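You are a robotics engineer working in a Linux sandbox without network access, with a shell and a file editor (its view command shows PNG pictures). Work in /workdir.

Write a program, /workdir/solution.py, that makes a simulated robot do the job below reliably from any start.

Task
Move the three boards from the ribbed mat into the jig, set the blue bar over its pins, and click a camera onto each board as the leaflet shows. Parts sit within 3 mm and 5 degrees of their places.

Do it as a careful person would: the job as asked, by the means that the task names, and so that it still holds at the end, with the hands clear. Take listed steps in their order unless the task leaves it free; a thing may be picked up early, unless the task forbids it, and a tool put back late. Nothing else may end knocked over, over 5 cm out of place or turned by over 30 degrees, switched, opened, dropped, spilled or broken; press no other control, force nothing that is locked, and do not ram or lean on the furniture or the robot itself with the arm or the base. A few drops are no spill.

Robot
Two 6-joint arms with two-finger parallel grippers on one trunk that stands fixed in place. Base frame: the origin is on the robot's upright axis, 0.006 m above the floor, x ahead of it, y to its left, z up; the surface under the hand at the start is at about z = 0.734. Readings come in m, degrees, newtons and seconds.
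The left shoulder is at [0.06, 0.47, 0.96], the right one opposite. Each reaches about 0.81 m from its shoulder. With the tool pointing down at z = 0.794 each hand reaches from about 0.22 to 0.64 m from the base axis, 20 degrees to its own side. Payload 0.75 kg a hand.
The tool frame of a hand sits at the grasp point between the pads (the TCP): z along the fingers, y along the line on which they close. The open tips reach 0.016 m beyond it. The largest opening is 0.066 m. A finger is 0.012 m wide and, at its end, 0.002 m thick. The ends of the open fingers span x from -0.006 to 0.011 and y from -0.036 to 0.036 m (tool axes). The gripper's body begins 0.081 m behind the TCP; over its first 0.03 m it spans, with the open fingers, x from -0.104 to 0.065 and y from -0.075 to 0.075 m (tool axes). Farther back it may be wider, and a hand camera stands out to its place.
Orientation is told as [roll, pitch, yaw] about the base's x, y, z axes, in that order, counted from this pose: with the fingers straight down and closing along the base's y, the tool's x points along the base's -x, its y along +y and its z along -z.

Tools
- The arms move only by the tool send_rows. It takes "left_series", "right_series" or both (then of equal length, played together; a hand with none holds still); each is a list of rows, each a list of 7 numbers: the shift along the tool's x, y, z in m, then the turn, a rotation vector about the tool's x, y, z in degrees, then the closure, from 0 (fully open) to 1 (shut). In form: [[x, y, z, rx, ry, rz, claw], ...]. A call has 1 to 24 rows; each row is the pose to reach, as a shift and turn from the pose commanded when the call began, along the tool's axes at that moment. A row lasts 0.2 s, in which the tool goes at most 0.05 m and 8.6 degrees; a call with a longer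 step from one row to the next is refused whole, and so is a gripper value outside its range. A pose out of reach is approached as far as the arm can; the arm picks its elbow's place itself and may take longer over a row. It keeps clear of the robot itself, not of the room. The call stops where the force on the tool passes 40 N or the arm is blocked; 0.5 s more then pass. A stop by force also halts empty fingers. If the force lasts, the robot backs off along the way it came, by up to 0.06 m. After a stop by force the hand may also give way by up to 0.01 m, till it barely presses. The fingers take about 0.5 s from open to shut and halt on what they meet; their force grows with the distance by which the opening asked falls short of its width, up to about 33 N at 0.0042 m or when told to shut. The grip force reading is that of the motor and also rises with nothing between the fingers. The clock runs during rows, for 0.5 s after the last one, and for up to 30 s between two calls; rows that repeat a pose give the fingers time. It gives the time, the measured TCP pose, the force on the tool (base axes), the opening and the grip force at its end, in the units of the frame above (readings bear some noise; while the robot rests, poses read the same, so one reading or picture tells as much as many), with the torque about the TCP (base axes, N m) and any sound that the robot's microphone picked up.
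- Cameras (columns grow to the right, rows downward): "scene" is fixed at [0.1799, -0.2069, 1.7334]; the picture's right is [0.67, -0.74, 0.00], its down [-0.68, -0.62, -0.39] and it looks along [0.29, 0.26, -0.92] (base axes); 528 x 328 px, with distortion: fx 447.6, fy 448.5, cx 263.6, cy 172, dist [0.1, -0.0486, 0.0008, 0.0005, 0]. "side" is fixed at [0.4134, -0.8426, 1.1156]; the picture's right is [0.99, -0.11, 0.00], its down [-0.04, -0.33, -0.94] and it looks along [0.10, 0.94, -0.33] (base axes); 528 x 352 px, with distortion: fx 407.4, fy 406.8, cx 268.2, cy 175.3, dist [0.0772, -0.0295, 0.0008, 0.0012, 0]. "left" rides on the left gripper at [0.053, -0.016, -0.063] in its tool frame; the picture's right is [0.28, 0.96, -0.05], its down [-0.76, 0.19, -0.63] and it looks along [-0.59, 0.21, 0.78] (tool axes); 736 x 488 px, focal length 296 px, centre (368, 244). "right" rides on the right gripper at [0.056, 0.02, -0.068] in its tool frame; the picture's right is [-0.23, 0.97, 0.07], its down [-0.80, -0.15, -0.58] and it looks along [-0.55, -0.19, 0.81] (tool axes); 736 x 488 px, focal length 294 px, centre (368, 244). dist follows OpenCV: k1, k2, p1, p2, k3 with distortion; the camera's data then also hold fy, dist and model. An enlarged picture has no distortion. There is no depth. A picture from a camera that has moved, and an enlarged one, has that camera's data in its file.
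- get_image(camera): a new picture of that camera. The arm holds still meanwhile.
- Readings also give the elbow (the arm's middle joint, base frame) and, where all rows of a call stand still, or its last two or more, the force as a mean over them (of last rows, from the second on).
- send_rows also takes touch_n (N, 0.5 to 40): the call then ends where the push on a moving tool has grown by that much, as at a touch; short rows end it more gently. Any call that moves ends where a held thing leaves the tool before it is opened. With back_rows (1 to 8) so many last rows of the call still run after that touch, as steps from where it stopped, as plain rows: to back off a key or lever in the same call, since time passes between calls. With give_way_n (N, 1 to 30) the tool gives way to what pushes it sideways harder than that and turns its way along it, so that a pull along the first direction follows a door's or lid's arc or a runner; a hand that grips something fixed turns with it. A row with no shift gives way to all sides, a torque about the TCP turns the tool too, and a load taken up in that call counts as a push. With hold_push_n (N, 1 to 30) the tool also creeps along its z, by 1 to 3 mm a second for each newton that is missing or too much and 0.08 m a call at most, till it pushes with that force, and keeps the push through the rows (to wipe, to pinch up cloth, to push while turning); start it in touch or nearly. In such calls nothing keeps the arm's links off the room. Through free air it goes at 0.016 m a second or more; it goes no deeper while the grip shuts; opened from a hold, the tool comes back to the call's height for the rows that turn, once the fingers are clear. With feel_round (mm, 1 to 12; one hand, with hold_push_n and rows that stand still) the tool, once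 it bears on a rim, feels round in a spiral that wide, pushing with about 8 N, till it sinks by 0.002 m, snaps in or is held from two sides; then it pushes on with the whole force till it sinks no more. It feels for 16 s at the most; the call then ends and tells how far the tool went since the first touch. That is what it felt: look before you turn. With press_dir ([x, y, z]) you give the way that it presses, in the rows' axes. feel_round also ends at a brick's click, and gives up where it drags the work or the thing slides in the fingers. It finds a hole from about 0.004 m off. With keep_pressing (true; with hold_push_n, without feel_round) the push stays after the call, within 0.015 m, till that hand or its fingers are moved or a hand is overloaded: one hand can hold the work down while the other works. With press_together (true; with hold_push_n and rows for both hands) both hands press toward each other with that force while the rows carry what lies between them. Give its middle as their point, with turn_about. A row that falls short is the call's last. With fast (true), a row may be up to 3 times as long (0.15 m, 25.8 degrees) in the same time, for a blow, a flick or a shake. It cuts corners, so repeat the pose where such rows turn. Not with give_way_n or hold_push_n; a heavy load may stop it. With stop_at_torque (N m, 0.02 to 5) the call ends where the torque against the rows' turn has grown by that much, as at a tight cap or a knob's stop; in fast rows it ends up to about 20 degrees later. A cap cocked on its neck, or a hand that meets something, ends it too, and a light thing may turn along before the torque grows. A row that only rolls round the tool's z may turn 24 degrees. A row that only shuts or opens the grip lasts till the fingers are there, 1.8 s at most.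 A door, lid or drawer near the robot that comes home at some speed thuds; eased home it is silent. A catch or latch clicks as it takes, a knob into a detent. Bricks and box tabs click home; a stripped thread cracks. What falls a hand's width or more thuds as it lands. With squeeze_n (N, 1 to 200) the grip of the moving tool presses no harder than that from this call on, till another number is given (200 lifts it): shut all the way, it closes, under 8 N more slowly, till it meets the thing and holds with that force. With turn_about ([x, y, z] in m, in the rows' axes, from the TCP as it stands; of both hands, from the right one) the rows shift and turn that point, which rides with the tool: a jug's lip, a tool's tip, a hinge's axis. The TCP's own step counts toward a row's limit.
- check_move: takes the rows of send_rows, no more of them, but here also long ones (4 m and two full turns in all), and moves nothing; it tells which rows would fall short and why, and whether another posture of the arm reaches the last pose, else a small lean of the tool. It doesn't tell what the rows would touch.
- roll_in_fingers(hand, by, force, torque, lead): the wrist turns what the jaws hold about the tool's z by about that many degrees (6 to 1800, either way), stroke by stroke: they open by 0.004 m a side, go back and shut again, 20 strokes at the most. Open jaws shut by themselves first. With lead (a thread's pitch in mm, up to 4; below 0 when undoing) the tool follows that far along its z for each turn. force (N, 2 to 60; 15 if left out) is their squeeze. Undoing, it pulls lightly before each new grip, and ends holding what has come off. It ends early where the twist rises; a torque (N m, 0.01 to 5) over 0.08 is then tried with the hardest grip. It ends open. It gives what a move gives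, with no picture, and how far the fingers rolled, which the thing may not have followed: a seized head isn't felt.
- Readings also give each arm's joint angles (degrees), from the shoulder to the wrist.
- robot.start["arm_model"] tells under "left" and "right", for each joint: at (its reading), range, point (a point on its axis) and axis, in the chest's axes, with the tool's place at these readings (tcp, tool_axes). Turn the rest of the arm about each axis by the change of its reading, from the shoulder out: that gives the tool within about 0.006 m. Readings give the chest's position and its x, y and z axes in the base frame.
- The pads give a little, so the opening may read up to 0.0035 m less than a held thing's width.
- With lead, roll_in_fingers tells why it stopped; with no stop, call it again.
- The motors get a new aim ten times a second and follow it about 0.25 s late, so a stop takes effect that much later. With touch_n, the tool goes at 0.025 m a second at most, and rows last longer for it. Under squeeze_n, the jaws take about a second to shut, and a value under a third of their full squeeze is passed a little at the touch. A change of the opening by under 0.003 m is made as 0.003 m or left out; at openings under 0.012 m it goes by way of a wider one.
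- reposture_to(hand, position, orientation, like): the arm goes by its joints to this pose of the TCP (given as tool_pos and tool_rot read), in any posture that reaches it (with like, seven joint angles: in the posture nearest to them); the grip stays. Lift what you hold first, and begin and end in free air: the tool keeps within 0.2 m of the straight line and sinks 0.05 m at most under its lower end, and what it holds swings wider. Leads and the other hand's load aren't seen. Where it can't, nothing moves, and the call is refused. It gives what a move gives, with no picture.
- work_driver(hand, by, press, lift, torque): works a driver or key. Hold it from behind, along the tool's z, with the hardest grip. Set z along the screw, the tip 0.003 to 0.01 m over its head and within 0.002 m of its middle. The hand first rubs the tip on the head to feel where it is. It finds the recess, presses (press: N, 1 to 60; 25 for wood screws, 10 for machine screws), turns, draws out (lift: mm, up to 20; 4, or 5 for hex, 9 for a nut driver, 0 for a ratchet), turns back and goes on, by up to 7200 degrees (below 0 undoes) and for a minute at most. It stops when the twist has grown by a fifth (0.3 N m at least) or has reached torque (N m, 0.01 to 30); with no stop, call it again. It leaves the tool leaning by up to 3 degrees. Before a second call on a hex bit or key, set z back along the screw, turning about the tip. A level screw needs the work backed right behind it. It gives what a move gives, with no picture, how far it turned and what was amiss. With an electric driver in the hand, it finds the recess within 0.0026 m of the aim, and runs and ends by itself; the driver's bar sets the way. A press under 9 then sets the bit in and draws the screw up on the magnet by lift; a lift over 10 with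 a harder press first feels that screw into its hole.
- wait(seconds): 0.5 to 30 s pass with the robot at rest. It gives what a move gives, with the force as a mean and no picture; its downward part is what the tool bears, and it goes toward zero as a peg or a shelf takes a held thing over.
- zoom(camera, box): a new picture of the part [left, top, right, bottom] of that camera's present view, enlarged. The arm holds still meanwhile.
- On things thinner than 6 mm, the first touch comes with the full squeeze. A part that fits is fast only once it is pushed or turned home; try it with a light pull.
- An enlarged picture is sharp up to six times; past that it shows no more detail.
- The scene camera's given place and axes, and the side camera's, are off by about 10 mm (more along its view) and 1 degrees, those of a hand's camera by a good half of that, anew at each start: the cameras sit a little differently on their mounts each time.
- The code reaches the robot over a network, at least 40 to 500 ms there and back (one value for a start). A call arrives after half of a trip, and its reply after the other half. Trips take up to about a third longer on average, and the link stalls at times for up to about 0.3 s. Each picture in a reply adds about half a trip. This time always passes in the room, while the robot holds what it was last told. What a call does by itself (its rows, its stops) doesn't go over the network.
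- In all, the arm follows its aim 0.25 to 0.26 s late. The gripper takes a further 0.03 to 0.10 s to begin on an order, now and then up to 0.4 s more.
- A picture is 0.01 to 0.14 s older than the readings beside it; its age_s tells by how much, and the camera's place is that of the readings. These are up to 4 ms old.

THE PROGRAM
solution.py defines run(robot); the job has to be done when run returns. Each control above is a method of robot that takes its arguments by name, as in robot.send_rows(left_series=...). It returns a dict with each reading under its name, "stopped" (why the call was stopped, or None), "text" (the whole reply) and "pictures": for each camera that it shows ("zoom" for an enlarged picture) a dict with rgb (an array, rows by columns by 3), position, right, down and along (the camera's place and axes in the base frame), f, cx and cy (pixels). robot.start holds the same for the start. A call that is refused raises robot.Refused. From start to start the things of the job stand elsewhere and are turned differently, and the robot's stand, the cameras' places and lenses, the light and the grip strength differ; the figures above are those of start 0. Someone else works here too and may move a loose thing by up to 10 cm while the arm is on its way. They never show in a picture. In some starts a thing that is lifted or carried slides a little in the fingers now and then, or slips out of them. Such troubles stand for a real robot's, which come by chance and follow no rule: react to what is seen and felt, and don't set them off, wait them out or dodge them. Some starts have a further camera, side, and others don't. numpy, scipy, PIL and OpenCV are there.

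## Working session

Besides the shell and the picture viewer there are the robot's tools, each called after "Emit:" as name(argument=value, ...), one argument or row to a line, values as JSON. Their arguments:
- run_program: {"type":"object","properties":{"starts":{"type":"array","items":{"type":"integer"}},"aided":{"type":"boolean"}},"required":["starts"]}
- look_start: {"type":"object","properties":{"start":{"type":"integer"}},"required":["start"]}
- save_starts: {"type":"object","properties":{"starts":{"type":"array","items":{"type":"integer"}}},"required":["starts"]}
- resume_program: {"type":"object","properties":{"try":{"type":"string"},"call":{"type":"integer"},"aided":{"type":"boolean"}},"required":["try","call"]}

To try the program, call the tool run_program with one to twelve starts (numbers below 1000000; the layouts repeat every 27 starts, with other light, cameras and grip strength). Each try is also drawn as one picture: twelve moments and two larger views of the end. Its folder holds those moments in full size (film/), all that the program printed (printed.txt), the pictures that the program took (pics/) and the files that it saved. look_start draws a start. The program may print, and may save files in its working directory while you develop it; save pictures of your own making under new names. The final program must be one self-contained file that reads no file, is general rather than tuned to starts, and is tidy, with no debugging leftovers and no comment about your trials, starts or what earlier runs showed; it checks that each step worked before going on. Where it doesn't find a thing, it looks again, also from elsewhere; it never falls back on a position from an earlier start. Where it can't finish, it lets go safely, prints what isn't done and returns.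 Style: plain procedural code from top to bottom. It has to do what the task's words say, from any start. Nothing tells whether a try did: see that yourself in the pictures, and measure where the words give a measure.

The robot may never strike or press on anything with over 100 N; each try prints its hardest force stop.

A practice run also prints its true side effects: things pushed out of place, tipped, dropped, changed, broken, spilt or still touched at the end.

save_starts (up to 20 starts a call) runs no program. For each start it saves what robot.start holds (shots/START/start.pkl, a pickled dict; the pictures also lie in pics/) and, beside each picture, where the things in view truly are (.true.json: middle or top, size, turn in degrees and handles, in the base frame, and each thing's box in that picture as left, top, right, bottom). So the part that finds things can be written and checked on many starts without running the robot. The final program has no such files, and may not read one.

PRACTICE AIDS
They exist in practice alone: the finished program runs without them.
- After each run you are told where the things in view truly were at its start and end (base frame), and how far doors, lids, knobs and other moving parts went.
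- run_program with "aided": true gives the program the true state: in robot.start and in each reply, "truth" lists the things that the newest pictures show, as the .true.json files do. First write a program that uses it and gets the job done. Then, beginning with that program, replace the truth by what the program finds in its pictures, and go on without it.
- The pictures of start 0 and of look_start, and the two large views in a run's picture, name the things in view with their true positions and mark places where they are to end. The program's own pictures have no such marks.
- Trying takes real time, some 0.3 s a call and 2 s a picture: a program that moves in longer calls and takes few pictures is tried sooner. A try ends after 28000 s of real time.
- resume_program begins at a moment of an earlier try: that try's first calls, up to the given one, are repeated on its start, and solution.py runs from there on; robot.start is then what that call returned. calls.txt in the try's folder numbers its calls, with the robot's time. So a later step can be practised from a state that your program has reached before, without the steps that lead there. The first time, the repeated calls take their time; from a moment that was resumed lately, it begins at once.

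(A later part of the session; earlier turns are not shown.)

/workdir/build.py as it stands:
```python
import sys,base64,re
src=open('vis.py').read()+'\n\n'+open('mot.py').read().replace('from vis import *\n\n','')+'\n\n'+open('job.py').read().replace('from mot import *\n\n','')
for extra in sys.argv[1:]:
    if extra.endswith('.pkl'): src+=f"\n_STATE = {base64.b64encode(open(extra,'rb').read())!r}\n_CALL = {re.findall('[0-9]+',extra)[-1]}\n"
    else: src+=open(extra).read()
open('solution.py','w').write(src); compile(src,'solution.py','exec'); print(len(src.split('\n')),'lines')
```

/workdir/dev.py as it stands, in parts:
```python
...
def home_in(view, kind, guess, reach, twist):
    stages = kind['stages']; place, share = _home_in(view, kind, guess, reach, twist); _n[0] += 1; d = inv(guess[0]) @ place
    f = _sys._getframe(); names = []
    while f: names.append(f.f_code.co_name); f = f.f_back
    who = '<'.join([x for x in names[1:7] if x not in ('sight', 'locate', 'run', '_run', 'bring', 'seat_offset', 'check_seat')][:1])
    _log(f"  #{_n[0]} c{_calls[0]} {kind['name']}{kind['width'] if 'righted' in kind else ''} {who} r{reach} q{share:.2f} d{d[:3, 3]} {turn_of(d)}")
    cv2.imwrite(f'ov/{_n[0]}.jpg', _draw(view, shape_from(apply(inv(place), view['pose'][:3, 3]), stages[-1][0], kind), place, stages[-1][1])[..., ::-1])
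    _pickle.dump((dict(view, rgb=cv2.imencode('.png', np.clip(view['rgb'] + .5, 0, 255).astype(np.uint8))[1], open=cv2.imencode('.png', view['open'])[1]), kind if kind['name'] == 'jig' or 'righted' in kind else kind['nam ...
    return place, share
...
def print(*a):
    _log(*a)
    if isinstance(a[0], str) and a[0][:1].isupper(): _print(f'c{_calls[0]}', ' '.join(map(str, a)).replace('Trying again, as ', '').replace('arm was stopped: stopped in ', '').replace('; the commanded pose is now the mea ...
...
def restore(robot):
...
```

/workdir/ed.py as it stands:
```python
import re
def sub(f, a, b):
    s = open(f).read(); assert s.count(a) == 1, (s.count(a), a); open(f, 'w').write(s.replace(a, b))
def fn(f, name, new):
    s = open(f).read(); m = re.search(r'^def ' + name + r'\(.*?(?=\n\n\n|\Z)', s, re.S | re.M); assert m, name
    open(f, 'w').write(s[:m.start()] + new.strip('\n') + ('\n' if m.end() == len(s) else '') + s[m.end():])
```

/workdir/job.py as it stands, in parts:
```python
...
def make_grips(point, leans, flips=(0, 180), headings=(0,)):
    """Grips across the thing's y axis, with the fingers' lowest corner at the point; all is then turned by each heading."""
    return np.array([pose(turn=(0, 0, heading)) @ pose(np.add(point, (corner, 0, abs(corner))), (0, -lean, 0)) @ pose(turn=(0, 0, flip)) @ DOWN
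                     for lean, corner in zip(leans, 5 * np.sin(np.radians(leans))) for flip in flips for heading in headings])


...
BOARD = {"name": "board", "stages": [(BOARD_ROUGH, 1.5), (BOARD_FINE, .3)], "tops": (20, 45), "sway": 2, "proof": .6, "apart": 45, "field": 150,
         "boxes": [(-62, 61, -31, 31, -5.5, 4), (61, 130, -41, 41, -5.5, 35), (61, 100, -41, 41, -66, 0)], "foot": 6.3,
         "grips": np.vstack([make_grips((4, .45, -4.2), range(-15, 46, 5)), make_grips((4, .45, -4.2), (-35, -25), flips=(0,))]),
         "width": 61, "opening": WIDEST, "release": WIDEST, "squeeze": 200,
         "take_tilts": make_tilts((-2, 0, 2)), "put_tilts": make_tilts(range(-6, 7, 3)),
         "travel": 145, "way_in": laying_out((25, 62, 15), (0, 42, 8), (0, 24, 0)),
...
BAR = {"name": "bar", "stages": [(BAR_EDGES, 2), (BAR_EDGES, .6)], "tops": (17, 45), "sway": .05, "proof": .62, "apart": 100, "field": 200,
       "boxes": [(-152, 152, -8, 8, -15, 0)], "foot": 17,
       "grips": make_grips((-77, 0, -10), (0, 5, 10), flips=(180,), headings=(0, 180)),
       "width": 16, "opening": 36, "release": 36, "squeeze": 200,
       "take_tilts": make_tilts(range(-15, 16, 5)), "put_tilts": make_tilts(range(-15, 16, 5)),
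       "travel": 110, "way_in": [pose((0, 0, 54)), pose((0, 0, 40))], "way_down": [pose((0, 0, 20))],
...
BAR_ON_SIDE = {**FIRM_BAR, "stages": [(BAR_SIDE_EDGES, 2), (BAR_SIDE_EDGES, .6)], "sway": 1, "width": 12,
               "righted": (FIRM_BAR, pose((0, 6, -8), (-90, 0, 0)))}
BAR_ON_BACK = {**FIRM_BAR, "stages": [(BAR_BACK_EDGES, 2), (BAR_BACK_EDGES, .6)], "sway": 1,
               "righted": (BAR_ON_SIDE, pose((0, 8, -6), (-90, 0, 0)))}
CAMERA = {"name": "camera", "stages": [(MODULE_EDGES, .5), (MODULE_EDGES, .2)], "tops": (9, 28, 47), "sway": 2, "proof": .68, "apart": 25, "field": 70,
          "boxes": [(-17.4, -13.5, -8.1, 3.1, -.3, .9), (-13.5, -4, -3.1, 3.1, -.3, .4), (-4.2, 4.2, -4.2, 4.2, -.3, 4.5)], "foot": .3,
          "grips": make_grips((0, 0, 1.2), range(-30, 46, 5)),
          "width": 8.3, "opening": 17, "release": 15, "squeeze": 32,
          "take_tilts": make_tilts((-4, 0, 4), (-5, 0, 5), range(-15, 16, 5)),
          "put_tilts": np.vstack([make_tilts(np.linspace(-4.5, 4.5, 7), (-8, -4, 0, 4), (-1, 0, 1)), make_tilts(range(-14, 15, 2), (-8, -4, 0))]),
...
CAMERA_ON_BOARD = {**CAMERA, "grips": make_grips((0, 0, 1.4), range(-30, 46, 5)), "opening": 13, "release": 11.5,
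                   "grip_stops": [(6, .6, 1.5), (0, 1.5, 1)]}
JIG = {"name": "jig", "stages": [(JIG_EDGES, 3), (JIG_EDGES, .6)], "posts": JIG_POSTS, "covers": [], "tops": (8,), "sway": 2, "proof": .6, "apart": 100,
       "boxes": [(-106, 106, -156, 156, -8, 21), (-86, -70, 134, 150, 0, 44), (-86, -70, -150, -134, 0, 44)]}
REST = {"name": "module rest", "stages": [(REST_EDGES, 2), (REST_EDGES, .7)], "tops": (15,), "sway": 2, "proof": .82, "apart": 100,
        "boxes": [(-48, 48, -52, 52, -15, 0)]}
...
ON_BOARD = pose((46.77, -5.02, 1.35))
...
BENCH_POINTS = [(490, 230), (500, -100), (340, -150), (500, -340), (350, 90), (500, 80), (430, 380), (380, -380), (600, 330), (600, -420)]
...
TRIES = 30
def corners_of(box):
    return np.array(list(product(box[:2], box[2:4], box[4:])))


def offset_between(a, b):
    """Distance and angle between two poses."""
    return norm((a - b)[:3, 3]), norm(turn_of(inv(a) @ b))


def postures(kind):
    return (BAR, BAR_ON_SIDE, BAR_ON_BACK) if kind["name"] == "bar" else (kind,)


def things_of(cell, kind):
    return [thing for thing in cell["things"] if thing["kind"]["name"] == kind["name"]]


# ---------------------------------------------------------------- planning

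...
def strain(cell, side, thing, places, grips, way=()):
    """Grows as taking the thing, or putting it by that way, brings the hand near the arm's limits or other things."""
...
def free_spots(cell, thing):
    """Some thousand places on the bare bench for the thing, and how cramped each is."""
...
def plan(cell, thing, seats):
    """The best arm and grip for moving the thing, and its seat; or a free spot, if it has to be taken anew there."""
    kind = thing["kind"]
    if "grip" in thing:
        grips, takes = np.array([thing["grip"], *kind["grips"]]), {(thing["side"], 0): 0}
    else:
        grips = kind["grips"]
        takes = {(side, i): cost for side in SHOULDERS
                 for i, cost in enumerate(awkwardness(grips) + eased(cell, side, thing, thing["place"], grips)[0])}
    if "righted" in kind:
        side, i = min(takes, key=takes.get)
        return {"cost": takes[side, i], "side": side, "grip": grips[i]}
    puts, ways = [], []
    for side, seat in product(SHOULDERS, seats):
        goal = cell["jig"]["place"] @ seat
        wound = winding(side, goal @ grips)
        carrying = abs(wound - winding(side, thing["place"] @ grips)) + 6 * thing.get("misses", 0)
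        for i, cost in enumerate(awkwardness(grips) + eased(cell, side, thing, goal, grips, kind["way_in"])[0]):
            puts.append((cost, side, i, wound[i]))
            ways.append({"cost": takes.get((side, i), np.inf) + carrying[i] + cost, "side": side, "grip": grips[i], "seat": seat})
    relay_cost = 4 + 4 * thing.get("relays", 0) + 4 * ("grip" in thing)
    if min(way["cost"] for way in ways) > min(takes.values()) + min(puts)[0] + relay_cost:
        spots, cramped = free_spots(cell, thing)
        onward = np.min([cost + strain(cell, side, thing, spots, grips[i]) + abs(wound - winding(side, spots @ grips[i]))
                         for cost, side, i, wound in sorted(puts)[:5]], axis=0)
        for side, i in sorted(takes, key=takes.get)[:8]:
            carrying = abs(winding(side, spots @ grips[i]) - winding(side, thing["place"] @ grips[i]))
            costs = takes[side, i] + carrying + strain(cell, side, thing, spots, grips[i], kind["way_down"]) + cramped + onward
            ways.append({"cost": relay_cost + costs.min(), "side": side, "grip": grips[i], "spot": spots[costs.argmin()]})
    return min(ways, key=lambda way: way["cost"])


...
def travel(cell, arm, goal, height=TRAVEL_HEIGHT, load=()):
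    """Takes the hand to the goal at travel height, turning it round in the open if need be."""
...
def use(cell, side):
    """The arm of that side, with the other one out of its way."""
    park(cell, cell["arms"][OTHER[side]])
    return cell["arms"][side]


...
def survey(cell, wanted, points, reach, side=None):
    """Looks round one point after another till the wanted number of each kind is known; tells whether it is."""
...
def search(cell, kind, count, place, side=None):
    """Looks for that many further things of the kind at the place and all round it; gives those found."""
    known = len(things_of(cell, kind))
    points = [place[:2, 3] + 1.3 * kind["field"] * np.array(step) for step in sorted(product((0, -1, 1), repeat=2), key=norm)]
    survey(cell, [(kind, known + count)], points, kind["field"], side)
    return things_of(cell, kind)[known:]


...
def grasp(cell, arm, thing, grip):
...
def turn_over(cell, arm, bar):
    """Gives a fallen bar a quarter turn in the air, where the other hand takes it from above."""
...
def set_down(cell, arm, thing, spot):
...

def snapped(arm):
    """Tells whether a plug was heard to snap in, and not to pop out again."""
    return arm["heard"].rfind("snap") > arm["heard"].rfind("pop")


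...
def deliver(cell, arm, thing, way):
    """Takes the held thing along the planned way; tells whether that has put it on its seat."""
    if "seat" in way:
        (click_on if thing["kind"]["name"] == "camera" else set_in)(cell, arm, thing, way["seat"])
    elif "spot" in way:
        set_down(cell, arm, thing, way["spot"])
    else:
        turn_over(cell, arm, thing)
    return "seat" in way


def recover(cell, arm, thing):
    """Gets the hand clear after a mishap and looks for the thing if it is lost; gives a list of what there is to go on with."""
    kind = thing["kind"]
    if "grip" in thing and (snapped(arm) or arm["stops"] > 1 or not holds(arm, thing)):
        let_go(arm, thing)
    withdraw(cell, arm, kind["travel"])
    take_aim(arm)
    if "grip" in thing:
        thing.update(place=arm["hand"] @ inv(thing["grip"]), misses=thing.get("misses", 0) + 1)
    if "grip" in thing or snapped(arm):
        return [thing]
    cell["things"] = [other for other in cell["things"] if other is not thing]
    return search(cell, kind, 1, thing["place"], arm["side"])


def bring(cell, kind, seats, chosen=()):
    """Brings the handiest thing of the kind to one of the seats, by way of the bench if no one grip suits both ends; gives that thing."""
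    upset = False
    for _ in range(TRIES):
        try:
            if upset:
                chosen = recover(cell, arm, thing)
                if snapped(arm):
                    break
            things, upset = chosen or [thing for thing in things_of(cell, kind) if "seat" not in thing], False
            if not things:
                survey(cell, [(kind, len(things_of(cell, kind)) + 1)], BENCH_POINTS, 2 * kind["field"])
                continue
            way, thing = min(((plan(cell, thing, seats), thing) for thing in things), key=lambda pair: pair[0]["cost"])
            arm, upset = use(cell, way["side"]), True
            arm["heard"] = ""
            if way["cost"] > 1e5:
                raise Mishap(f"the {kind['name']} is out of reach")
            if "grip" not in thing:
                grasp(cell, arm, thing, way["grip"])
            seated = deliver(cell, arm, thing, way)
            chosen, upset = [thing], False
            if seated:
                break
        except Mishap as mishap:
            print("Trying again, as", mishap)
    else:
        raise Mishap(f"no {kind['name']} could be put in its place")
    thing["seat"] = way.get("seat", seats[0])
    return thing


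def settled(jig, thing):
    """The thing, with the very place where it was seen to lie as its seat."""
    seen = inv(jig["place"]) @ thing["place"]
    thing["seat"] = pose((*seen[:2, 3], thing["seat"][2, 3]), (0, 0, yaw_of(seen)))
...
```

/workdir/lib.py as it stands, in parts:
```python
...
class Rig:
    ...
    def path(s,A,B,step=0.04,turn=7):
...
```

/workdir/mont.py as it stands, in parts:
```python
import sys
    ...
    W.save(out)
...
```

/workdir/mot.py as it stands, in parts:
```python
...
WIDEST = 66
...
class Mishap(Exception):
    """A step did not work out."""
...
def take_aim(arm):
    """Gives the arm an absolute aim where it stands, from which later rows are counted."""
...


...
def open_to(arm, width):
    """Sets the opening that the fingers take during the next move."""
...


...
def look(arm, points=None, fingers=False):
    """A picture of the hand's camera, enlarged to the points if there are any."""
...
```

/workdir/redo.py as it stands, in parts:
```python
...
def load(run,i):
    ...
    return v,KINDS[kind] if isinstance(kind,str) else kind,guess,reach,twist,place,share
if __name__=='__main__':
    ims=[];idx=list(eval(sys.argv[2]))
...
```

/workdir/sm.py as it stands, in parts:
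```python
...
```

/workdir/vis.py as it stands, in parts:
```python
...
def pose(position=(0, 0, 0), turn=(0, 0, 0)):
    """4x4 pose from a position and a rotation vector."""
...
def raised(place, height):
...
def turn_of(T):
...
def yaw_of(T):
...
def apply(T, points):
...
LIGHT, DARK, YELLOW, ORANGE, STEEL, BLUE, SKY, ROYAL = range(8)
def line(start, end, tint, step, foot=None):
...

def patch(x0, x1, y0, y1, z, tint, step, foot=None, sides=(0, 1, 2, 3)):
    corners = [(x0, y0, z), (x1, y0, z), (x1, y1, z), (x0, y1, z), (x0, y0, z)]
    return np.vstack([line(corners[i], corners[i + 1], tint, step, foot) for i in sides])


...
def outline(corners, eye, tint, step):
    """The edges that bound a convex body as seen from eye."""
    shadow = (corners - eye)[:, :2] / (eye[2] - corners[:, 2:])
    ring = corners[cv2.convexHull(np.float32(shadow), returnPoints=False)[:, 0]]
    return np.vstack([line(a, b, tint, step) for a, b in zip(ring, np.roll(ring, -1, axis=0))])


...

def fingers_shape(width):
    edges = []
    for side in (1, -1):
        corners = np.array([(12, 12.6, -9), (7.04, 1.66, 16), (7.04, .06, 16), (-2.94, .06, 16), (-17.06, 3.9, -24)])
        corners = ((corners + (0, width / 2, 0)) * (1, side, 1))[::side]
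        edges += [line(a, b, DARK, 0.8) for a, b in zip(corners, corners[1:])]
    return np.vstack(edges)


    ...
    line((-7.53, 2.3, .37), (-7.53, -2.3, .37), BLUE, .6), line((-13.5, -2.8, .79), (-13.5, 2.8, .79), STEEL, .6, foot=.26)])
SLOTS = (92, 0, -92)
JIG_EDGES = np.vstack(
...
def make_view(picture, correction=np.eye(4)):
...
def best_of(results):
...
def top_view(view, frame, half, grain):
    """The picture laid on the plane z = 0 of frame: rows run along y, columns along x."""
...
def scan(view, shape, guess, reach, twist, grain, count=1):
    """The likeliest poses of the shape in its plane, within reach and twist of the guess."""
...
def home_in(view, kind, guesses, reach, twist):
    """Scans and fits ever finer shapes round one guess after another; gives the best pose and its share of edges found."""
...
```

View /workdir/v/a.png

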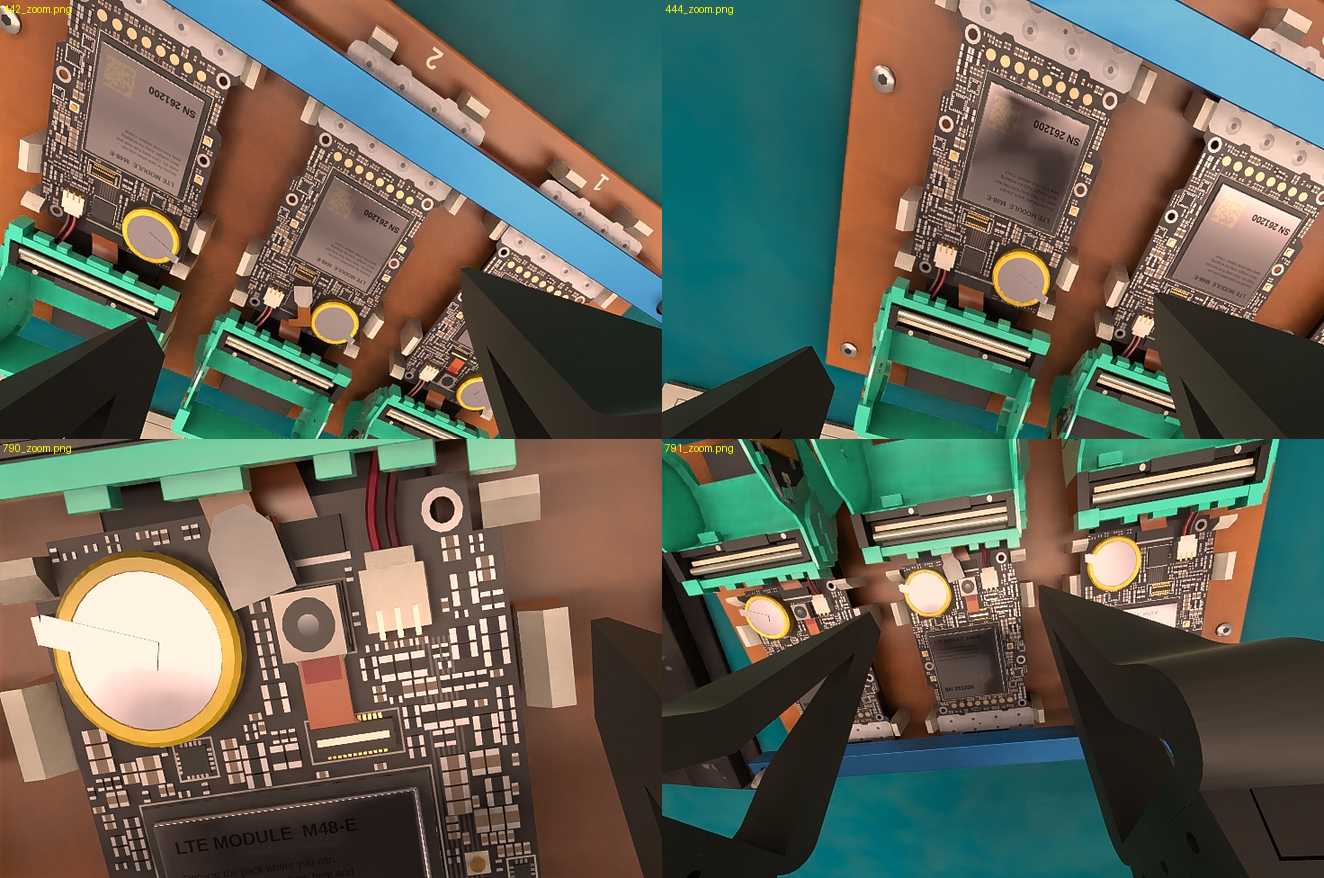

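```bash
cd /workdir && cp job.py job_099.py; cp vis.py vis_099.py; cp mot.py mot_099.py
cat x_see.py; cat x_work.py; cat > x_back.py <<'E'


def _run(robot):
    cell = restore(robot)
    camera = [t for t in cell['things'] if 'grip' in t][0]; arm = cell['arms'][camera['side']]; camera.pop('grip'); take_aim(arm)
    board = [b for b in things_of(cell, BOARD) if abs(b['seat'][1, 3]) < 10][0]
    place = cell['jig']['place'] @ board['seat'] @ ON_BOARD
    open_to(arm, WIDEST); shots = []
    for lean, head, h in ((20, 0, 30), (35, 0, 20), (5, 0, 20), (20, 40, 20), (20, -40, 20), (20, 0, 10)):
        travel(cell, arm, raised(place, h) @ make_grips((5, 0, 0), [lean], (180,), (head,))[0], 50)
        v = look(arm, apply(place, corners_of((-22, 25, -20, 20, 0, 5)))); w = look(arm, apply(place, corners_of((-80, 25, -35, 35, 0, 5))))
        shots.append((v, w, cell['jig']['place'] @ board['seat']))
    _pickle.dump(shots, open('shots.pkl', 'wb'))
E
python build.py dev.py keep/099_start164/state378.pkl x_back.py
```

```text
def _run(robot):
    cell = restore(robot); arm = cell['arms']['right']; h0 = arm['hand'].copy()
    def show(s): _print(s, arm['width'], arm['reply']['right_grasp_force'], arm['reply']['right_contact_force'], (arm['hand'] - h0)[:3, 3], turn_of(arm['hand'] @ inv(h0)))
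    def rows(w, d=(0, 0, 0), n=1, **o):
        t = arm['hand'][:3, :3].T @ np.array(d) / 1000
        note(arm, robot.send_rows(right_series=[[*t.tolist(), 0, 0, 0, 1 - w / 66]] * n, **o)); show(f'w{w} {d}')
        v = look(arm, apply(arm['hand'], corners_of((-14, 14, -14, 14, -3, 0))), fingers=True); _s[0] += 1
        cv2.imwrite(f'ov/{2000 + _s[0]}.jpg', np.uint8(np.clip(v['rgb'][..., ::-1] ** .7 * 5.3, 0, 255)))
    show('start')
    rows(arm['width'])
    rows(arm['width'], (15, 0, 15), 4)
    for k in range(4): rows(arm['width'], (0, 0, 7), 4)
    snap(arm, 'side', 25, 0)


def _run(robot):
    cell = restore(robot)
    undone = ["board 1", "board 2", "board 3", "the bar", "camera 1", "camera 2", "camera 3"]
    try:
        work(cell, undone)
    except Mishap as mishap:
        print("Giving up, as", mishap)
    clear_hands(cell)
    print("Not done: " + ", ".join(undone) if undone else "Done.")
1537 lines
```

Emit:
resume_program(
  try="099_start164",
  call=391,
)

```text
start 164: the program ran to its end; ended at 974 s after 19 calls; force stops 1, the hardest at 59 N; side effects: none; picture: runs/100_start164/film.png
truly, at the start (base frame, m): terminal board middle [0.563, 0.262, 0.758], turned -89.0 degrees; terminal board middle [0.557, 0.159, 0.758], turned 68.0 degrees; terminal board middle [0.534, 0.057, 0.758], turned 75.0 degrees; hold-down bar middle [0.368, 0.008, 0.747], turned 93.0 degrees; scanner camera module middle [0.372, -0.349, 0.756], turned 103.0 degrees; scanner camera module middle [0.376, -0.397, 0.756], turned 76.0 degrees; scanner camera module middle [0.424, -0.35, 0.756], turned -87.0 degrees; scanner camera module middle [0.425, -0.398, 0.756], turned -89.0 degrees; third receipt printer middle [0.441, 0.083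, 0.763], turned to -12.8 degrees (shut 0.0, open 40.0); second receipt printer middle [0.468, 0.196, 0.763], turned to -12.9 degrees (shut 0.0, open 40.0); module rest middle [0.399, -0.373, 0.746], turned -88.0 degrees; ribbed foam mat middle [0.575, 0.158, 0.745], turned -107.0 degrees; first receipt printer middle [0.658, 0.263, 0.77], turned to 0.0 degrees (shut 0.0, open 40.0); camera leaflet middle [0.786, -0.209, 0.871], turned -96.0 degrees
truly, at the end (base frame, m): terminal board middle [0.528, -0.057, 0.762], turned -97.0 degrees; terminal board middle [0.516, -0.149, 0.762], turned -98.0 degrees; terminal board middle [0.506, -0.24, 0.762], turned -97.0 degrees; hold-down bar middle [0.469, -0.142, 0.772], turned 83.0 degrees; scanner camera module middle [0.567, -0.07, 0.766], turned -97.0 degrees; scanner camera module middle [0.561, -0.159, 0.766], turned -71.0 degrees; scanner camera module middle [0.424, -0.35, 0.756], turned -87.0 degrees; module rest middle [0.399, -0.373, 0.746], turned -88.0 degrees; third receipt printer middle [0.599, -0.253, 0.774], turned to -0.0 degrees (shut 0.0, open 40.0); second receipt printer middle [0.608, -0.169, 0.774], turned to -0.0 degrees (shut 0.0, open 40.0); first receipt printer middle [0.622, -0.07, 0.774], turned to -0.0 degrees (shut 0.0, open 40.0); camera leaflet middle [0.786, -0.209, 0.871], turned -96.0 degrees; carton of coin cells middle [0.771, -0.526, 0.766], turned -86.0 degrees; carton of aerial films middle [0.771, -0.53, 0.821], turned -91.0 degrees
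truly, parts that move: third receipt printer turns from 0 (shut) to 40 (open) degrees: -12.8 at the start, -85 to 1.5 on the way, -0 at the end; second receipt printer turns from 0 (shut) to 40 (open) degrees: -12.9 at the start, -85 to -0 on the way, -0 at the end; first receipt printer turns from 0 (shut) to 40 (open) degrees: 0 at the start, -85 to 1.5 on the way, -0 at the end
, in send
    raise Mishap(f"the {arm['side']} arm was stopped: {arm['reply']['stopped']}")
<run_path>.Mishap: the right arm was stopped: stopped in row 19 (right hand): the force on the tool passed its limit at 59 N (the readings are from after the stop); the commanded pose is now the measured one

real 22 cpu 1
```

```bash
cd /workdir && python mont.py v/a.png 3 0.6 $(ls runs/100_start164/pics/*zoom.png | tail -10 | awk 'NR%2==1')
```

```text
(no output)
```

View /workdir/v/a.png

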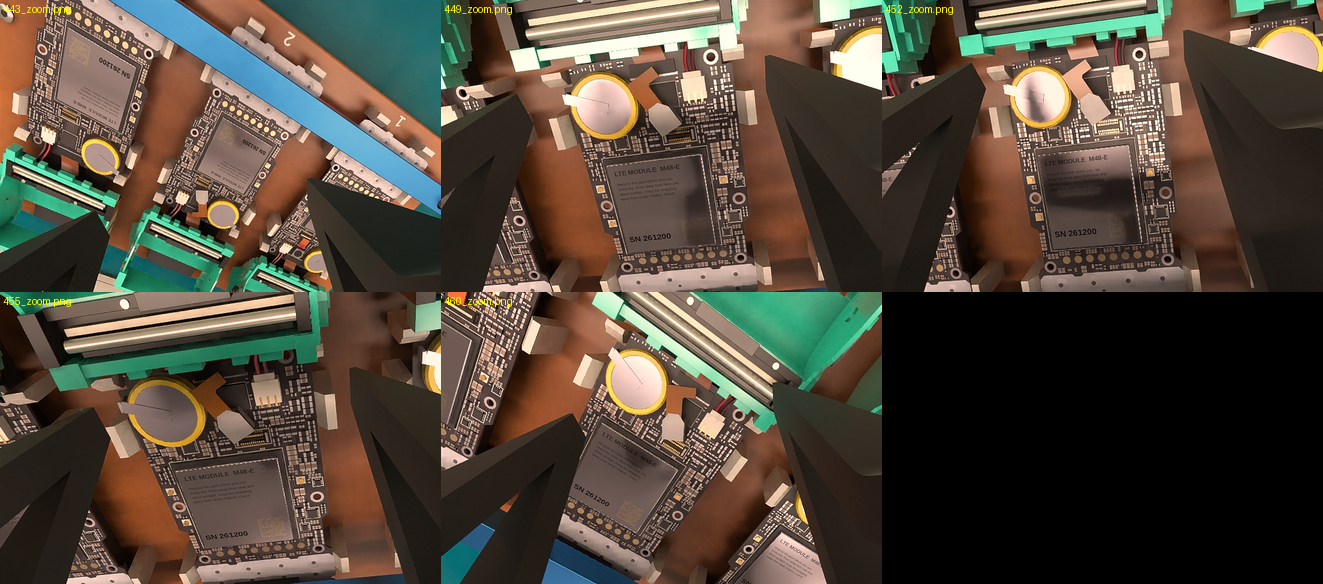

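```bash
cd /workdir && mkdir -p keep/back && cp runs/100_start164/pics/4[4-6]*zoom.* keep/back/; ls keep/back | tr '\n' ' '; python mont.py v/a.png 2 0.9 $(ls runs/100_start164/pics/*zoom.png | tail -9 | awk 'NR%2==1' | head -4); cat keep/back/448_zoom.json | head -c 600
```

```text
443_zoom.json 443_zoom.png 448_zoom.json 448_zoom.png 449_zoom.json 449_zoom.png 451_zoom.json 451_zoom.png 452_zoom.json 452_zoom.png 454_zoom.json 454_zoom.png 455_zoom.json 455_zoom.png 459_zoom.json 459_zoom.png 460_zoom.json 460_zoom.png {"position": [0.5821, -0.1812, 0.8899], "right": [-0.2695, -0.9611, -0.0604], "down": [-0.9049, 0.2314, 0.3571], "along": [-0.3293, 0.1508, -0.9321], "f": 1163.2, "cx": 499.3, "cy": 485.8, "age_s": 0.019}
```

View /workdir/v/a.png

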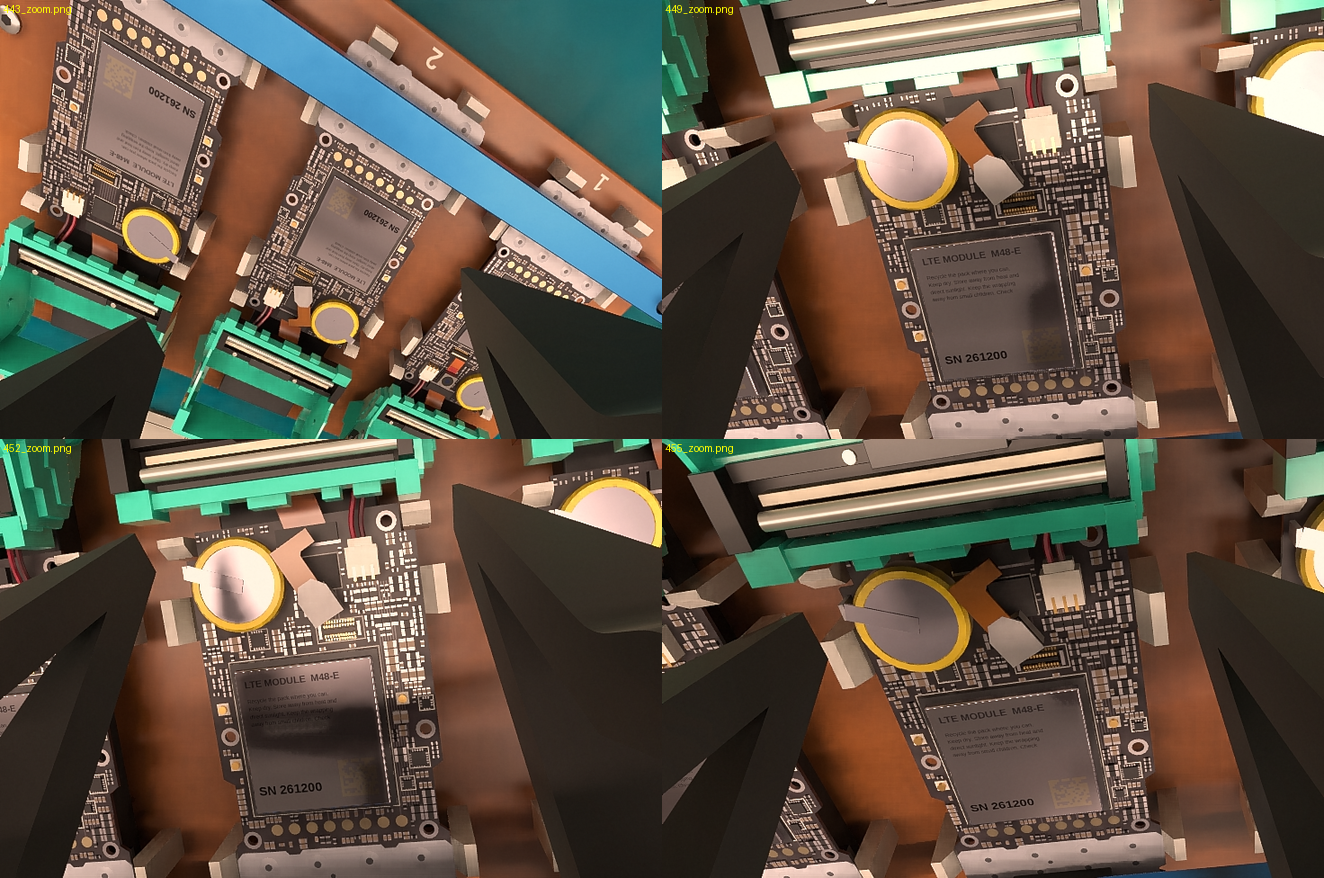

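```bash
cd /workdir && python mont.py v/a.png 2 0.9 keep/back/{448,451,454,459}_zoom.png
```

```text
(no output)
```

View /workdir/v/a.png

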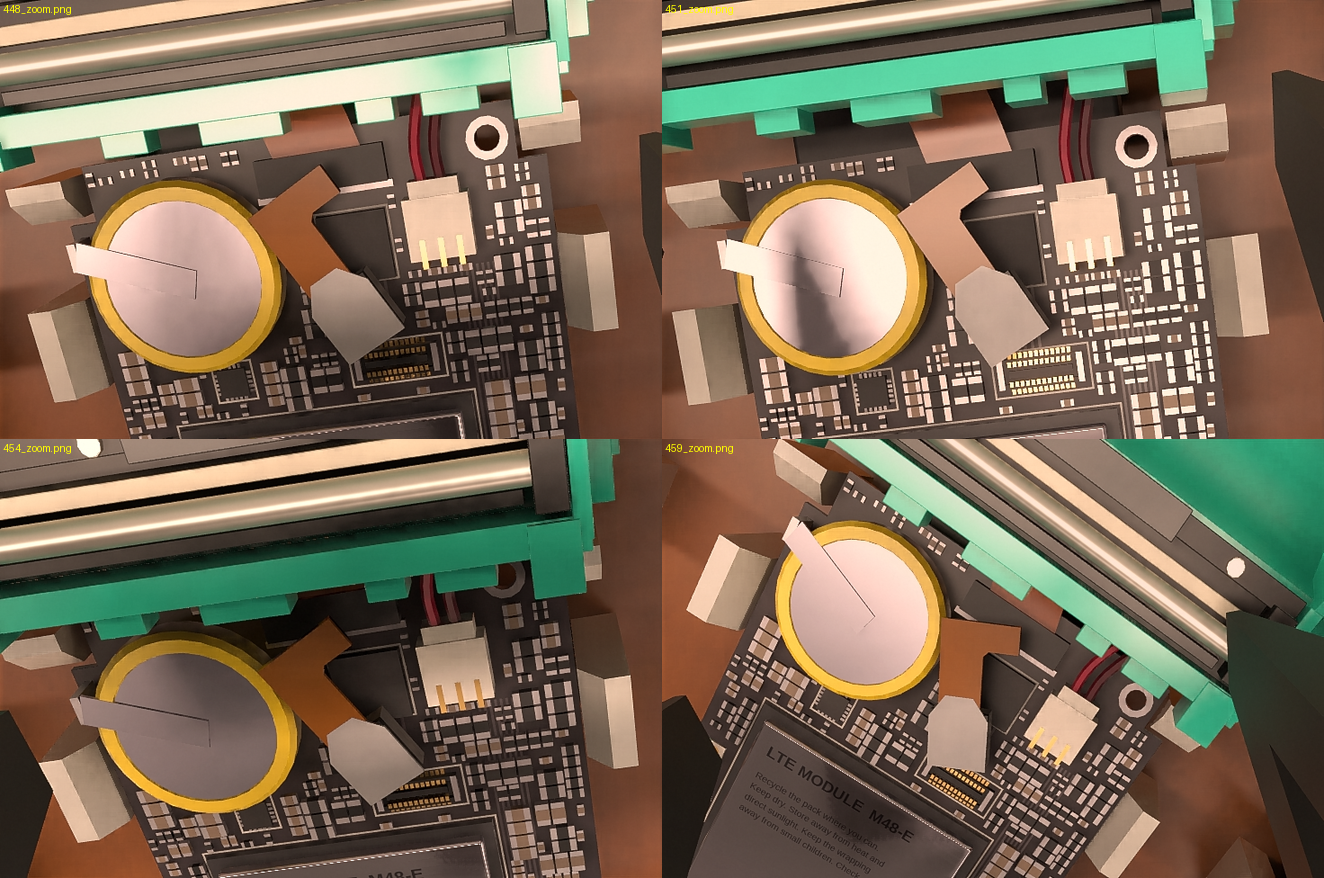

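```bash
cd /workdir && python - <<'E'
from ed import *
sub('vis.py','''def patch(x0, x1''','''def path(corners, tint, step):
    return np.vstack([line(start, end, tint, step) for start, end in zip(corners, corners[1:])])


def patch(x0, x1''')
sub('vis.py','''    return np.vstack([line(a, b, tint, step) for a, b in zip(ring, np.roll(ring, -1, axis=0))])''','''    return path([*ring, ring[0]], tint, step)''')
fn('vis.py','fingers_shape','''
def fingers_shape(width):
    corners = np.array([(12, 12.6, -9), (7.04, 1.66, 16), (7.04, .06, 16), (-2.94, .06, 16), (-17.06, 3.9, -24)])
    return np.vstack([path(((corners + (0, width / 2, 0)) * (1, side, 1))[::side], DARK, 0.8) for side in (1, -1)])
''')
sub('vis.py','''SLOTS = (92''','''MODULE_BACK_EDGES = np.vstack([
    patch(-4.15, 4.15, -4.15, 4.15, 4.44, LIGHT, .6, sides=(0, 1, 2)),
    path([(x, y, 4.44) for x, y in ((-4.6, 3.7), (-6.8, 1.5), (-6.8, -1.5), (-4.6, -3.7))], STEEL, .4),
    path([(x, y, 4.15) for x, y in ((-6, 3), (-13.5, 3), (-13.5, 8), (-17.4, 8), (-17.4, -3), (-6, -3))], ORANGE, .6)])
SLOTS = (92''')
E
cat redo.py | head -30; cat > t_back.py <<'E'
from job import *
import json
np.set_printoptions(suppress=True, precision=2)
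def loadpic(f):
    p=json.load(open(f.replace('.png','.json'))); p['rgb']=cv2.imread(f)[...,::-1]; return make_view(p)
if __name__=='__main__':
  K={**CAMERA,'stages':[(MODULE_BACK_EDGES,.5),(MODULE_BACK_EDGES,.2)]}
  ims=[]
  for n in (448,451,454,459):
    v=loadpic(f'keep/back/{n}_zoom.png')
    g=scan(v,MODULE_BACK_EDGES,pose((556,-159,764)),30,180,.5,1)
    pl,sh=best_of(home_in(v,K,[raised(g[0],h)],12,10) for h in (-10,-5,0,5,10)); pl,sh=home_in(v,K,[pl],4,4);print(pl[:3,3],turn_of(pose(turn=(0,0,-yaw_of(pl)))@pl),sh)
    im,_=top_view(v,pl@pose((-6,2,4.3)),(14,9),.04); im=np.uint8(np.clip(im,0,255)).copy()
    for p in MODULE_BACK_EDGES: cv2.circle(im,(int((p[0]+20)/.04),int((p[1]+7)/.04)),2,(0,255,0),-1)
    ims.append(im[::-1,:,::-1])
  cv2.imwrite('v/a.png',np.vstack([np.hstack(ims[:2]),np.hstack(ims[2:])]))
E
python t_back.py
```

```text
"""offline: redo home_in on saved overlays: python redo.py run '(i,j)' cols ; writes v/a.png"""
import sys,pickle,glob
from job import *
from sm import sheet
np.set_printoptions(suppress=True,precision=1)
KINDS={k['name']:k for k in (BOARD,BAR,CAMERA,JIG,REST)}
def draw(view, kind, place):
    shape,reach=kind['stages'][-1]; shape=shape_from(apply(inv(place),view['pose'][:3,3]),shape,kind)
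    im = np.clip(view['rgb'], 0, 255).astype(np.uint8); im[view['open'] == 0] = im[view['open'] == 0] // 2 + np.uint8((40, 0, 0))
    pts, edge, across, found = match_edges(view, shape, place, reach)
    if len(pts):
        at = pixels(view, apply(inv(view['pose']) @ place, pts)); good = found & (abs(((at - edge) * across).sum(1)) < 1.3)
        for (x, y), g in zip(at, good): cv2.circle(im, (int(round(x * 8)), int(round(y * 8))), 10, (0, 255, 0) if g else (255, 0, 255), -1, 16, 3)
    return im
def load(run,i):
    run=sorted(glob.glob(f'keep/*{run}')+glob.glob(f'runs/*{run}'))[0]
    v,kind,guess,reach,twist,leeway,place,share=pickle.load(open(f'{run}/ov/{i}.pkl','rb'))
    v['rgb']=cv2.imdecode(v['rgb'],1).astype(np.float32); v['open']=cv2.imdecode(v['open'],0)
    return v,KINDS[kind] if isinstance(kind,str) else kind,guess,reach,twist,place,share
if __name__=='__main__':
    ims=[];idx=list(eval(sys.argv[2]))
    for i in idx:
        v,kind,guess,reach,twist,place,share=load(sys.argv[1],i)
        p,q=home_in(v,kind,guess,reach,twist); d=inv(guess[0])@p
        print(i,kind['name'],f'q {share:.2f}->{q:.2f}',d[:3,3],turn_of(d),'vs old',(inv(place)@p)[:3,3]); ims.append(draw(v,kind,p))
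    cols=int(sys.argv[3]) if len(sys.argv)>3 else 2
    sheet(ims,'v/a.png',cols,min(1,1600/736/cols),idx)
[ 556.12 -154.12  761.14] [-0.59  5.42  0.03] 0.6910569105691057
[ 555.34 -153.53  762.76] [-5.09 -1.45 -0.06] 0.7479674796747967
[ 556.38 -155.01  762.04] [-1.33  6.18  0.07] 0.7235772357723578
[ 552.29 -154.06  760.29] [-0.74  2.3   0.01] 0.6910569105691057
```

View /workdir/v/a.png

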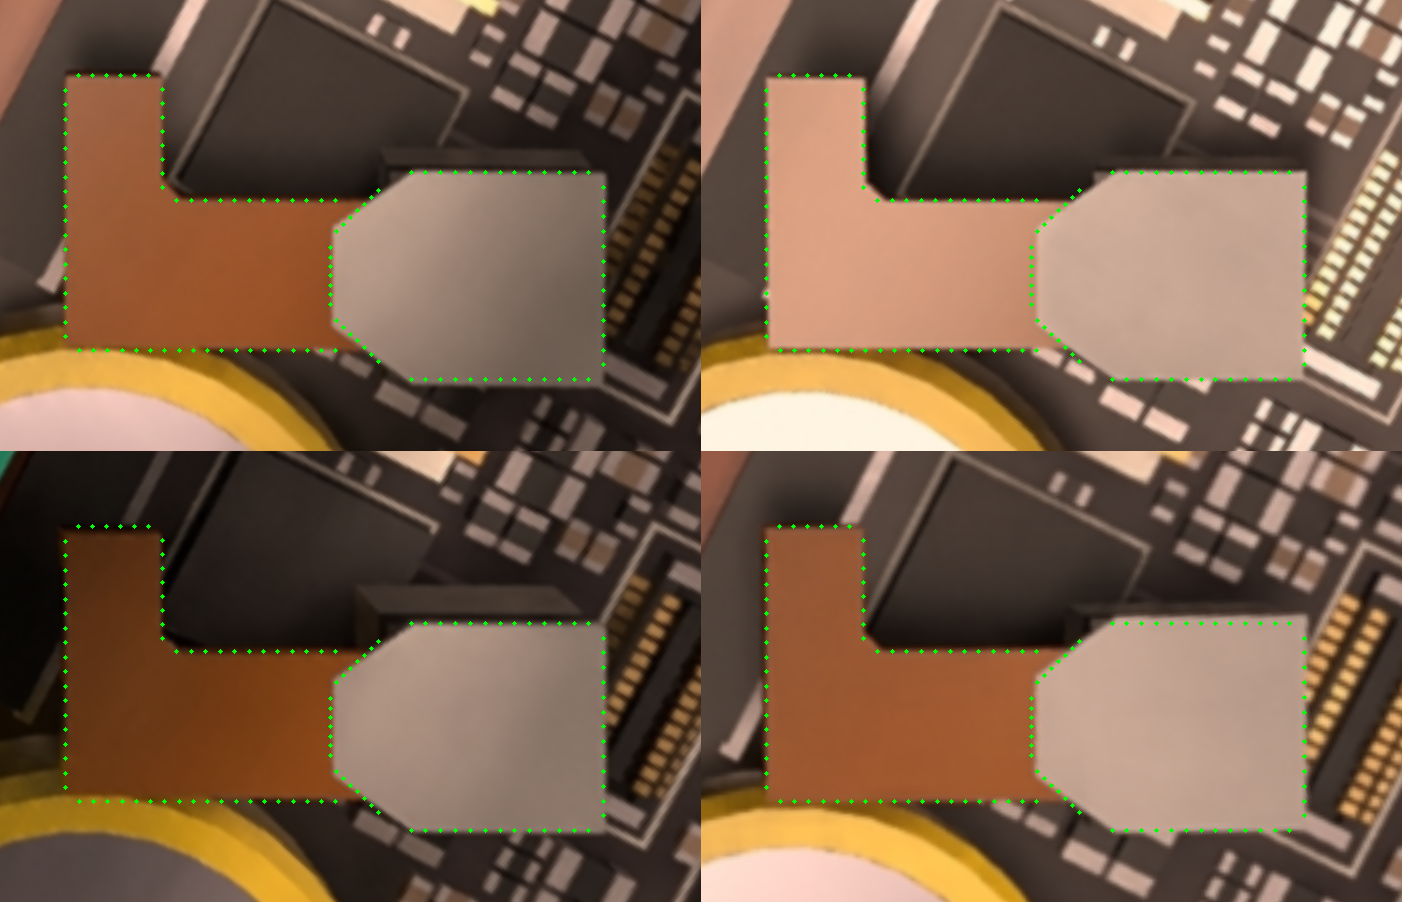

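```bash
cd /workdir && python - <<'E'
from ed import *
sub('vis.py','''    patch(-4.15, 4.15, -4.15, 4.15, 4.44, LIGHT, .6, sides=(0, 1, 2)),
    path([(x, y, 4.44) for x, y in ((-4.6, 3.7), (-6.8, 1.5), (-6.8, -1.5), (-4.6, -3.7))], STEEL, .4),
    path([(x, y, 4.15) for x, y in ((-6, 3), (-13.5, 3), (-13.5, 8), (-17.4, 8), (-17.4, -3), (-6, -3))], ORANGE, .6)])''',
'''    patch(-3.5, 4.2, -4.2, 4.2, 4.44, LIGHT, .6, sides=(0, 1, 2)),
    path([(x, y, 4.44) for x, y in ((-5.05, 3), (-6.7, 1.8), (-6.7, -1.8), (-5.05, -3))], STEEL, .4),
    path([(x, y, 4.15) for x, y in ((-6, 3), (-13.5, 3), (-13.5, 8), (-17.45, 8), (-17.45, -3), (-6, -3))], ORANGE, .6)])''')
sub('job.py','''JIG = {"name"''','''CAMERA_ON_BACK = {**CAMERA_ON_BOARD, "stages": [(MODULE_BACK_EDGES, .5), (MODULE_BACK_EDGES, .25)], "release": 15}
JIG = {"name"''')
fn('job.py','postures','''
def postures(kind):
    """The ways in which a thing of the kind may be found lying."""
    if kind["name"] == "bar":
        return BAR, BAR_ON_SIDE, BAR_ON_BACK
    return (kind, CAMERA_ON_BACK) if kind is CAMERA_ON_BOARD else (kind,)
''')
sub('job.py','''def snapped(arm):''','''def put_aside(cell, arm, thing):
    """Lays the held thing where it is in nobody's way: a camera in the middle of its rest, if the arm gets there, else on the bench."""
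    spots, cramped = free_spots(cell, thing)
    for rest in things_of(cell, REST) if thing["kind"]["name"] == "camera" else ():
        middle = rest["place"] @ [pose((0, 0, thing["kind"]["foot"]), (0, 0, yaw)) for yaw in range(0, 360, 10)]
        if all(offset_between(other["place"], middle[0])[0] > 22 for other in things_of(cell, CAMERA)):
            spots, cramped = np.vstack([middle, spots]), np.r_[np.zeros(len(middle)), cramped + 5]
    set_down(cell, arm, thing, spots[np.argmin(cramped + strain(cell, arm["side"], thing, spots, thing["grip"], thing["kind"]["way_down"]))])
    thing["aside"] = True
    print(f"A {thing['kind']['name']} was put aside.")


def snapped(arm):''')
sub('job.py','''    if "righted" in kind:
        side, i''','''    if "righted" in kind or kind is CAMERA_ON_BACK:
        side, i''')
sub('job.py','''    else:
        turn_over(cell, arm, thing)
''','''    else:
        (turn_over if "righted" in thing["kind"] else put_aside)(cell, arm, thing)
''')
sub('job.py','''    return search(cell, kind, 1, thing["place"], arm["side"])''','''    return search(cell, CAMERA_ON_BOARD if kind["name"] == "camera" else kind, 1, thing["place"], arm["side"])''')
fn('job.py','bring','''
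def bring(cell, kind, seats, chosen=()):
    """Brings the handiest thing of the kind to one of the seats, by way of the bench if no one grip suits both ends; gives that thing."""
    upset, fumbles = False, 0
    for _ in range(TRIES):
        try:
            if upset:
                chosen, upset = recover(cell, arm, thing), False
                if snapped(arm):
                    break
            if kind is CAMERA and chosen and fumbles > 4:
                print("A fallen camera can't be picked up and is left lying.")
                chosen[0]["aside"], fumbles = True, 0
            things = usable(chosen) or usable(thing for thing in things_of(cell, kind) if "seat" not in thing)
            if not things:
                survey(cell, [(kind, len(things_of(cell, kind)) + 1)], BENCH_POINTS, 2 * kind["field"])
                continue
            way, thing = min(((plan(cell, thing, seats), thing) for thing in things), key=lambda pair: pair[0]["cost"])
            arm, upset, fumbles = use(cell, way["side"]), True, fumbles + 1
            arm["heard"] = ""
            if way["cost"] > 1e5:
                raise Mishap(f"the {kind['name']} is out of reach")
            if "grip" not in thing:
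                grasp(cell, arm, thing, way["grip"])
            fumbles = 0
            if deliver(cell, arm, thing, way):
                break
            chosen, upset = [thing], False
        except Mishap as mishap:
            print("Trying again, as", mishap)
    else:
        raise Mishap(f"no {kind['name']} could be put in its place")
    thing["seat"] = way.get("seat", seats[0])
    return thing
''')
sub('job.py','''# ---------------------------------------------------------------- planning''','''def usable(things):
    return [thing for thing in things if "aside" not in thing]


# ---------------------------------------------------------------- planning''')
sub('job.py','''            spots, cramped = free_spots(cell, thing)
            costs = cramped + strain(cell, thing["side"], thing, spots, thing["grip"], thing["kind"]["way_down"])
            set_down(cell, cell["arms"][thing["side"]], thing, spots[costs.argmin()])
''','''            put_aside(cell, cell["arms"][thing["side"]], thing)
''')
sub('dev.py','''{kind['width'] if 'righted' in kind else ''}''','''{kind['width'] if 'righted' in kind else 'B' if kind is CAMERA_ON_BACK else ''}''')
sub('dev.py','''or 'righted' in kind else kind['name'], guess''','''or 'righted' in kind or kind is CAMERA_ON_BACK else kind['name'], guess''')
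E
sed -i 's/(MODULE_BACK_EDGES,.2)/(MODULE_BACK_EDGES,.25)/' t_back.py; python t_back.py; python build.py dev.py keep/099_start164/state378.pkl x_work.py
```

```text
[ 555.5  -153.56  759.9 ] [-4.06  1.3   0.05] 0.85
[ 555.48 -153.48  761.73] [-2.32 -0.07 -0.  ] 0.85
[ 555.77 -154.65  760.8 ] [-1.19  4.92  0.05] 0.7916666666666666
[ 552.76 -154.25  760.85] [-0.07  5.04  0.  ] 0.7333333333333333
1560 lines
```

Emit:
resume_program(
  try="099_start164",
  call=391,
)

```text
start 164: the program ran to its end; ended at 2520 s after 656 calls; force stops 0; side effects: none; picture: runs/101_start164/film.png
truly, at the start (base frame, m): terminal board middle [0.563, 0.262, 0.758], turned -89.0 degrees; terminal board middle [0.557, 0.159, 0.758], turned 68.0 degrees; terminal board middle [0.534, 0.057, 0.758], turned 75.0 degrees; hold-down bar middle [0.368, 0.008, 0.747], turned 93.0 degrees; scanner camera module middle [0.372, -0.349, 0.756], turned 103.0 degrees; scanner camera module middle [0.376, -0.397, 0.756], turned 76.0 degrees; scanner camera module middle [0.424, -0.35, 0.756], turned -87.0 degrees; scanner camera module middle [0.425, -0.398, 0.756], turned -89.0 degrees; third receipt printer middle [0.441, 0.083, 0.763], turned to -12.8 degrees (shut 0.0, open 40.0); second receipt printer middle [0.468, 0.196, 0.763], turned to -12.9 degrees (shut 0.0, open 40.0); module rest middle [0.399, -0.373, 0.746], turned -88.0 degrees; ribbed foam mat middle [0.575, 0.158, 0.745], turned -107.0 degrees; first receipt printer middle [0.658, 0.263, 0.77], turned to 0.0 degrees (shut 0.0, open 40.0); camera leaflet middle [0.786, -0.209, 0.871], turned -96.0 degrees
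truly, at the end (base frame, m): terminal board middle [0.528, -0.057, 0.762], turned -97.0 degrees; terminal board middle [0.517, -0.149, 0.762], turned -97.0 degrees; terminal board middle [0.506, -0.24, 0.762], turned -97.0 degrees; hold-down bar middle [0.469, -0.142, 0.772], turned 83.0 degrees; scanner camera module middle [0.567, -0.07, 0.766], turned -97.0 degrees; scanner camera module middle [0.581, -0.153, 0.766], turned -79.0 degrees; scanner camera module middle [0.553, -0.155, 0.766], turned -100.0 degrees; module rest middle [0.399, -0.373, 0.746], turned -88.0 degrees; third receipt printer middle [0.599, -0.253, 0.774], turned to -0.0 degrees (shut 0.0, open 40.0)
truly, parts that move: third receipt printer turns from 0 (shut) to 40 (open) degrees: -12.8 at the start, -12.8 to -0 on the way, -0 at the end; second receipt printer turns from 0 (shut) to 40 (open) degrees: -12.9 at the start, -12.9 to 0.4 on the way, -0 at the end; first receipt printer turns from 0 (shut) to 40 (open) degrees: 0 at the start, 0 to 0 on the way, -0 at the end
c381 the camera is not in the fingers
c459 the camera does not go home
c509 the camera does not go home
c588 the camera does not go home
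c631 the camera does not go home
c674 the camera does not go home
c711 the right row 10 (right hand): the held thing left the tool
c739 the right row 8 (right hand): the held thing left the tool
c756 the camera was not seen where it was expected
c770 the camera was not seen where it was expected
c784 the camera was not seen where it was expected
c798 the camera was not seen where it was expected
c824 the camera is not in the fingers
c834 A fallen camera can't be picked up and is left lying.
c889 the camera does not go home
c933 the camera does not go home
c968 the right row 10 (right hand): the held thing left the tool
c1033 Giving up, as no camera could be put in its place
c1034 Not done: camera 2, camera 3
real 1353 cpu 203
```

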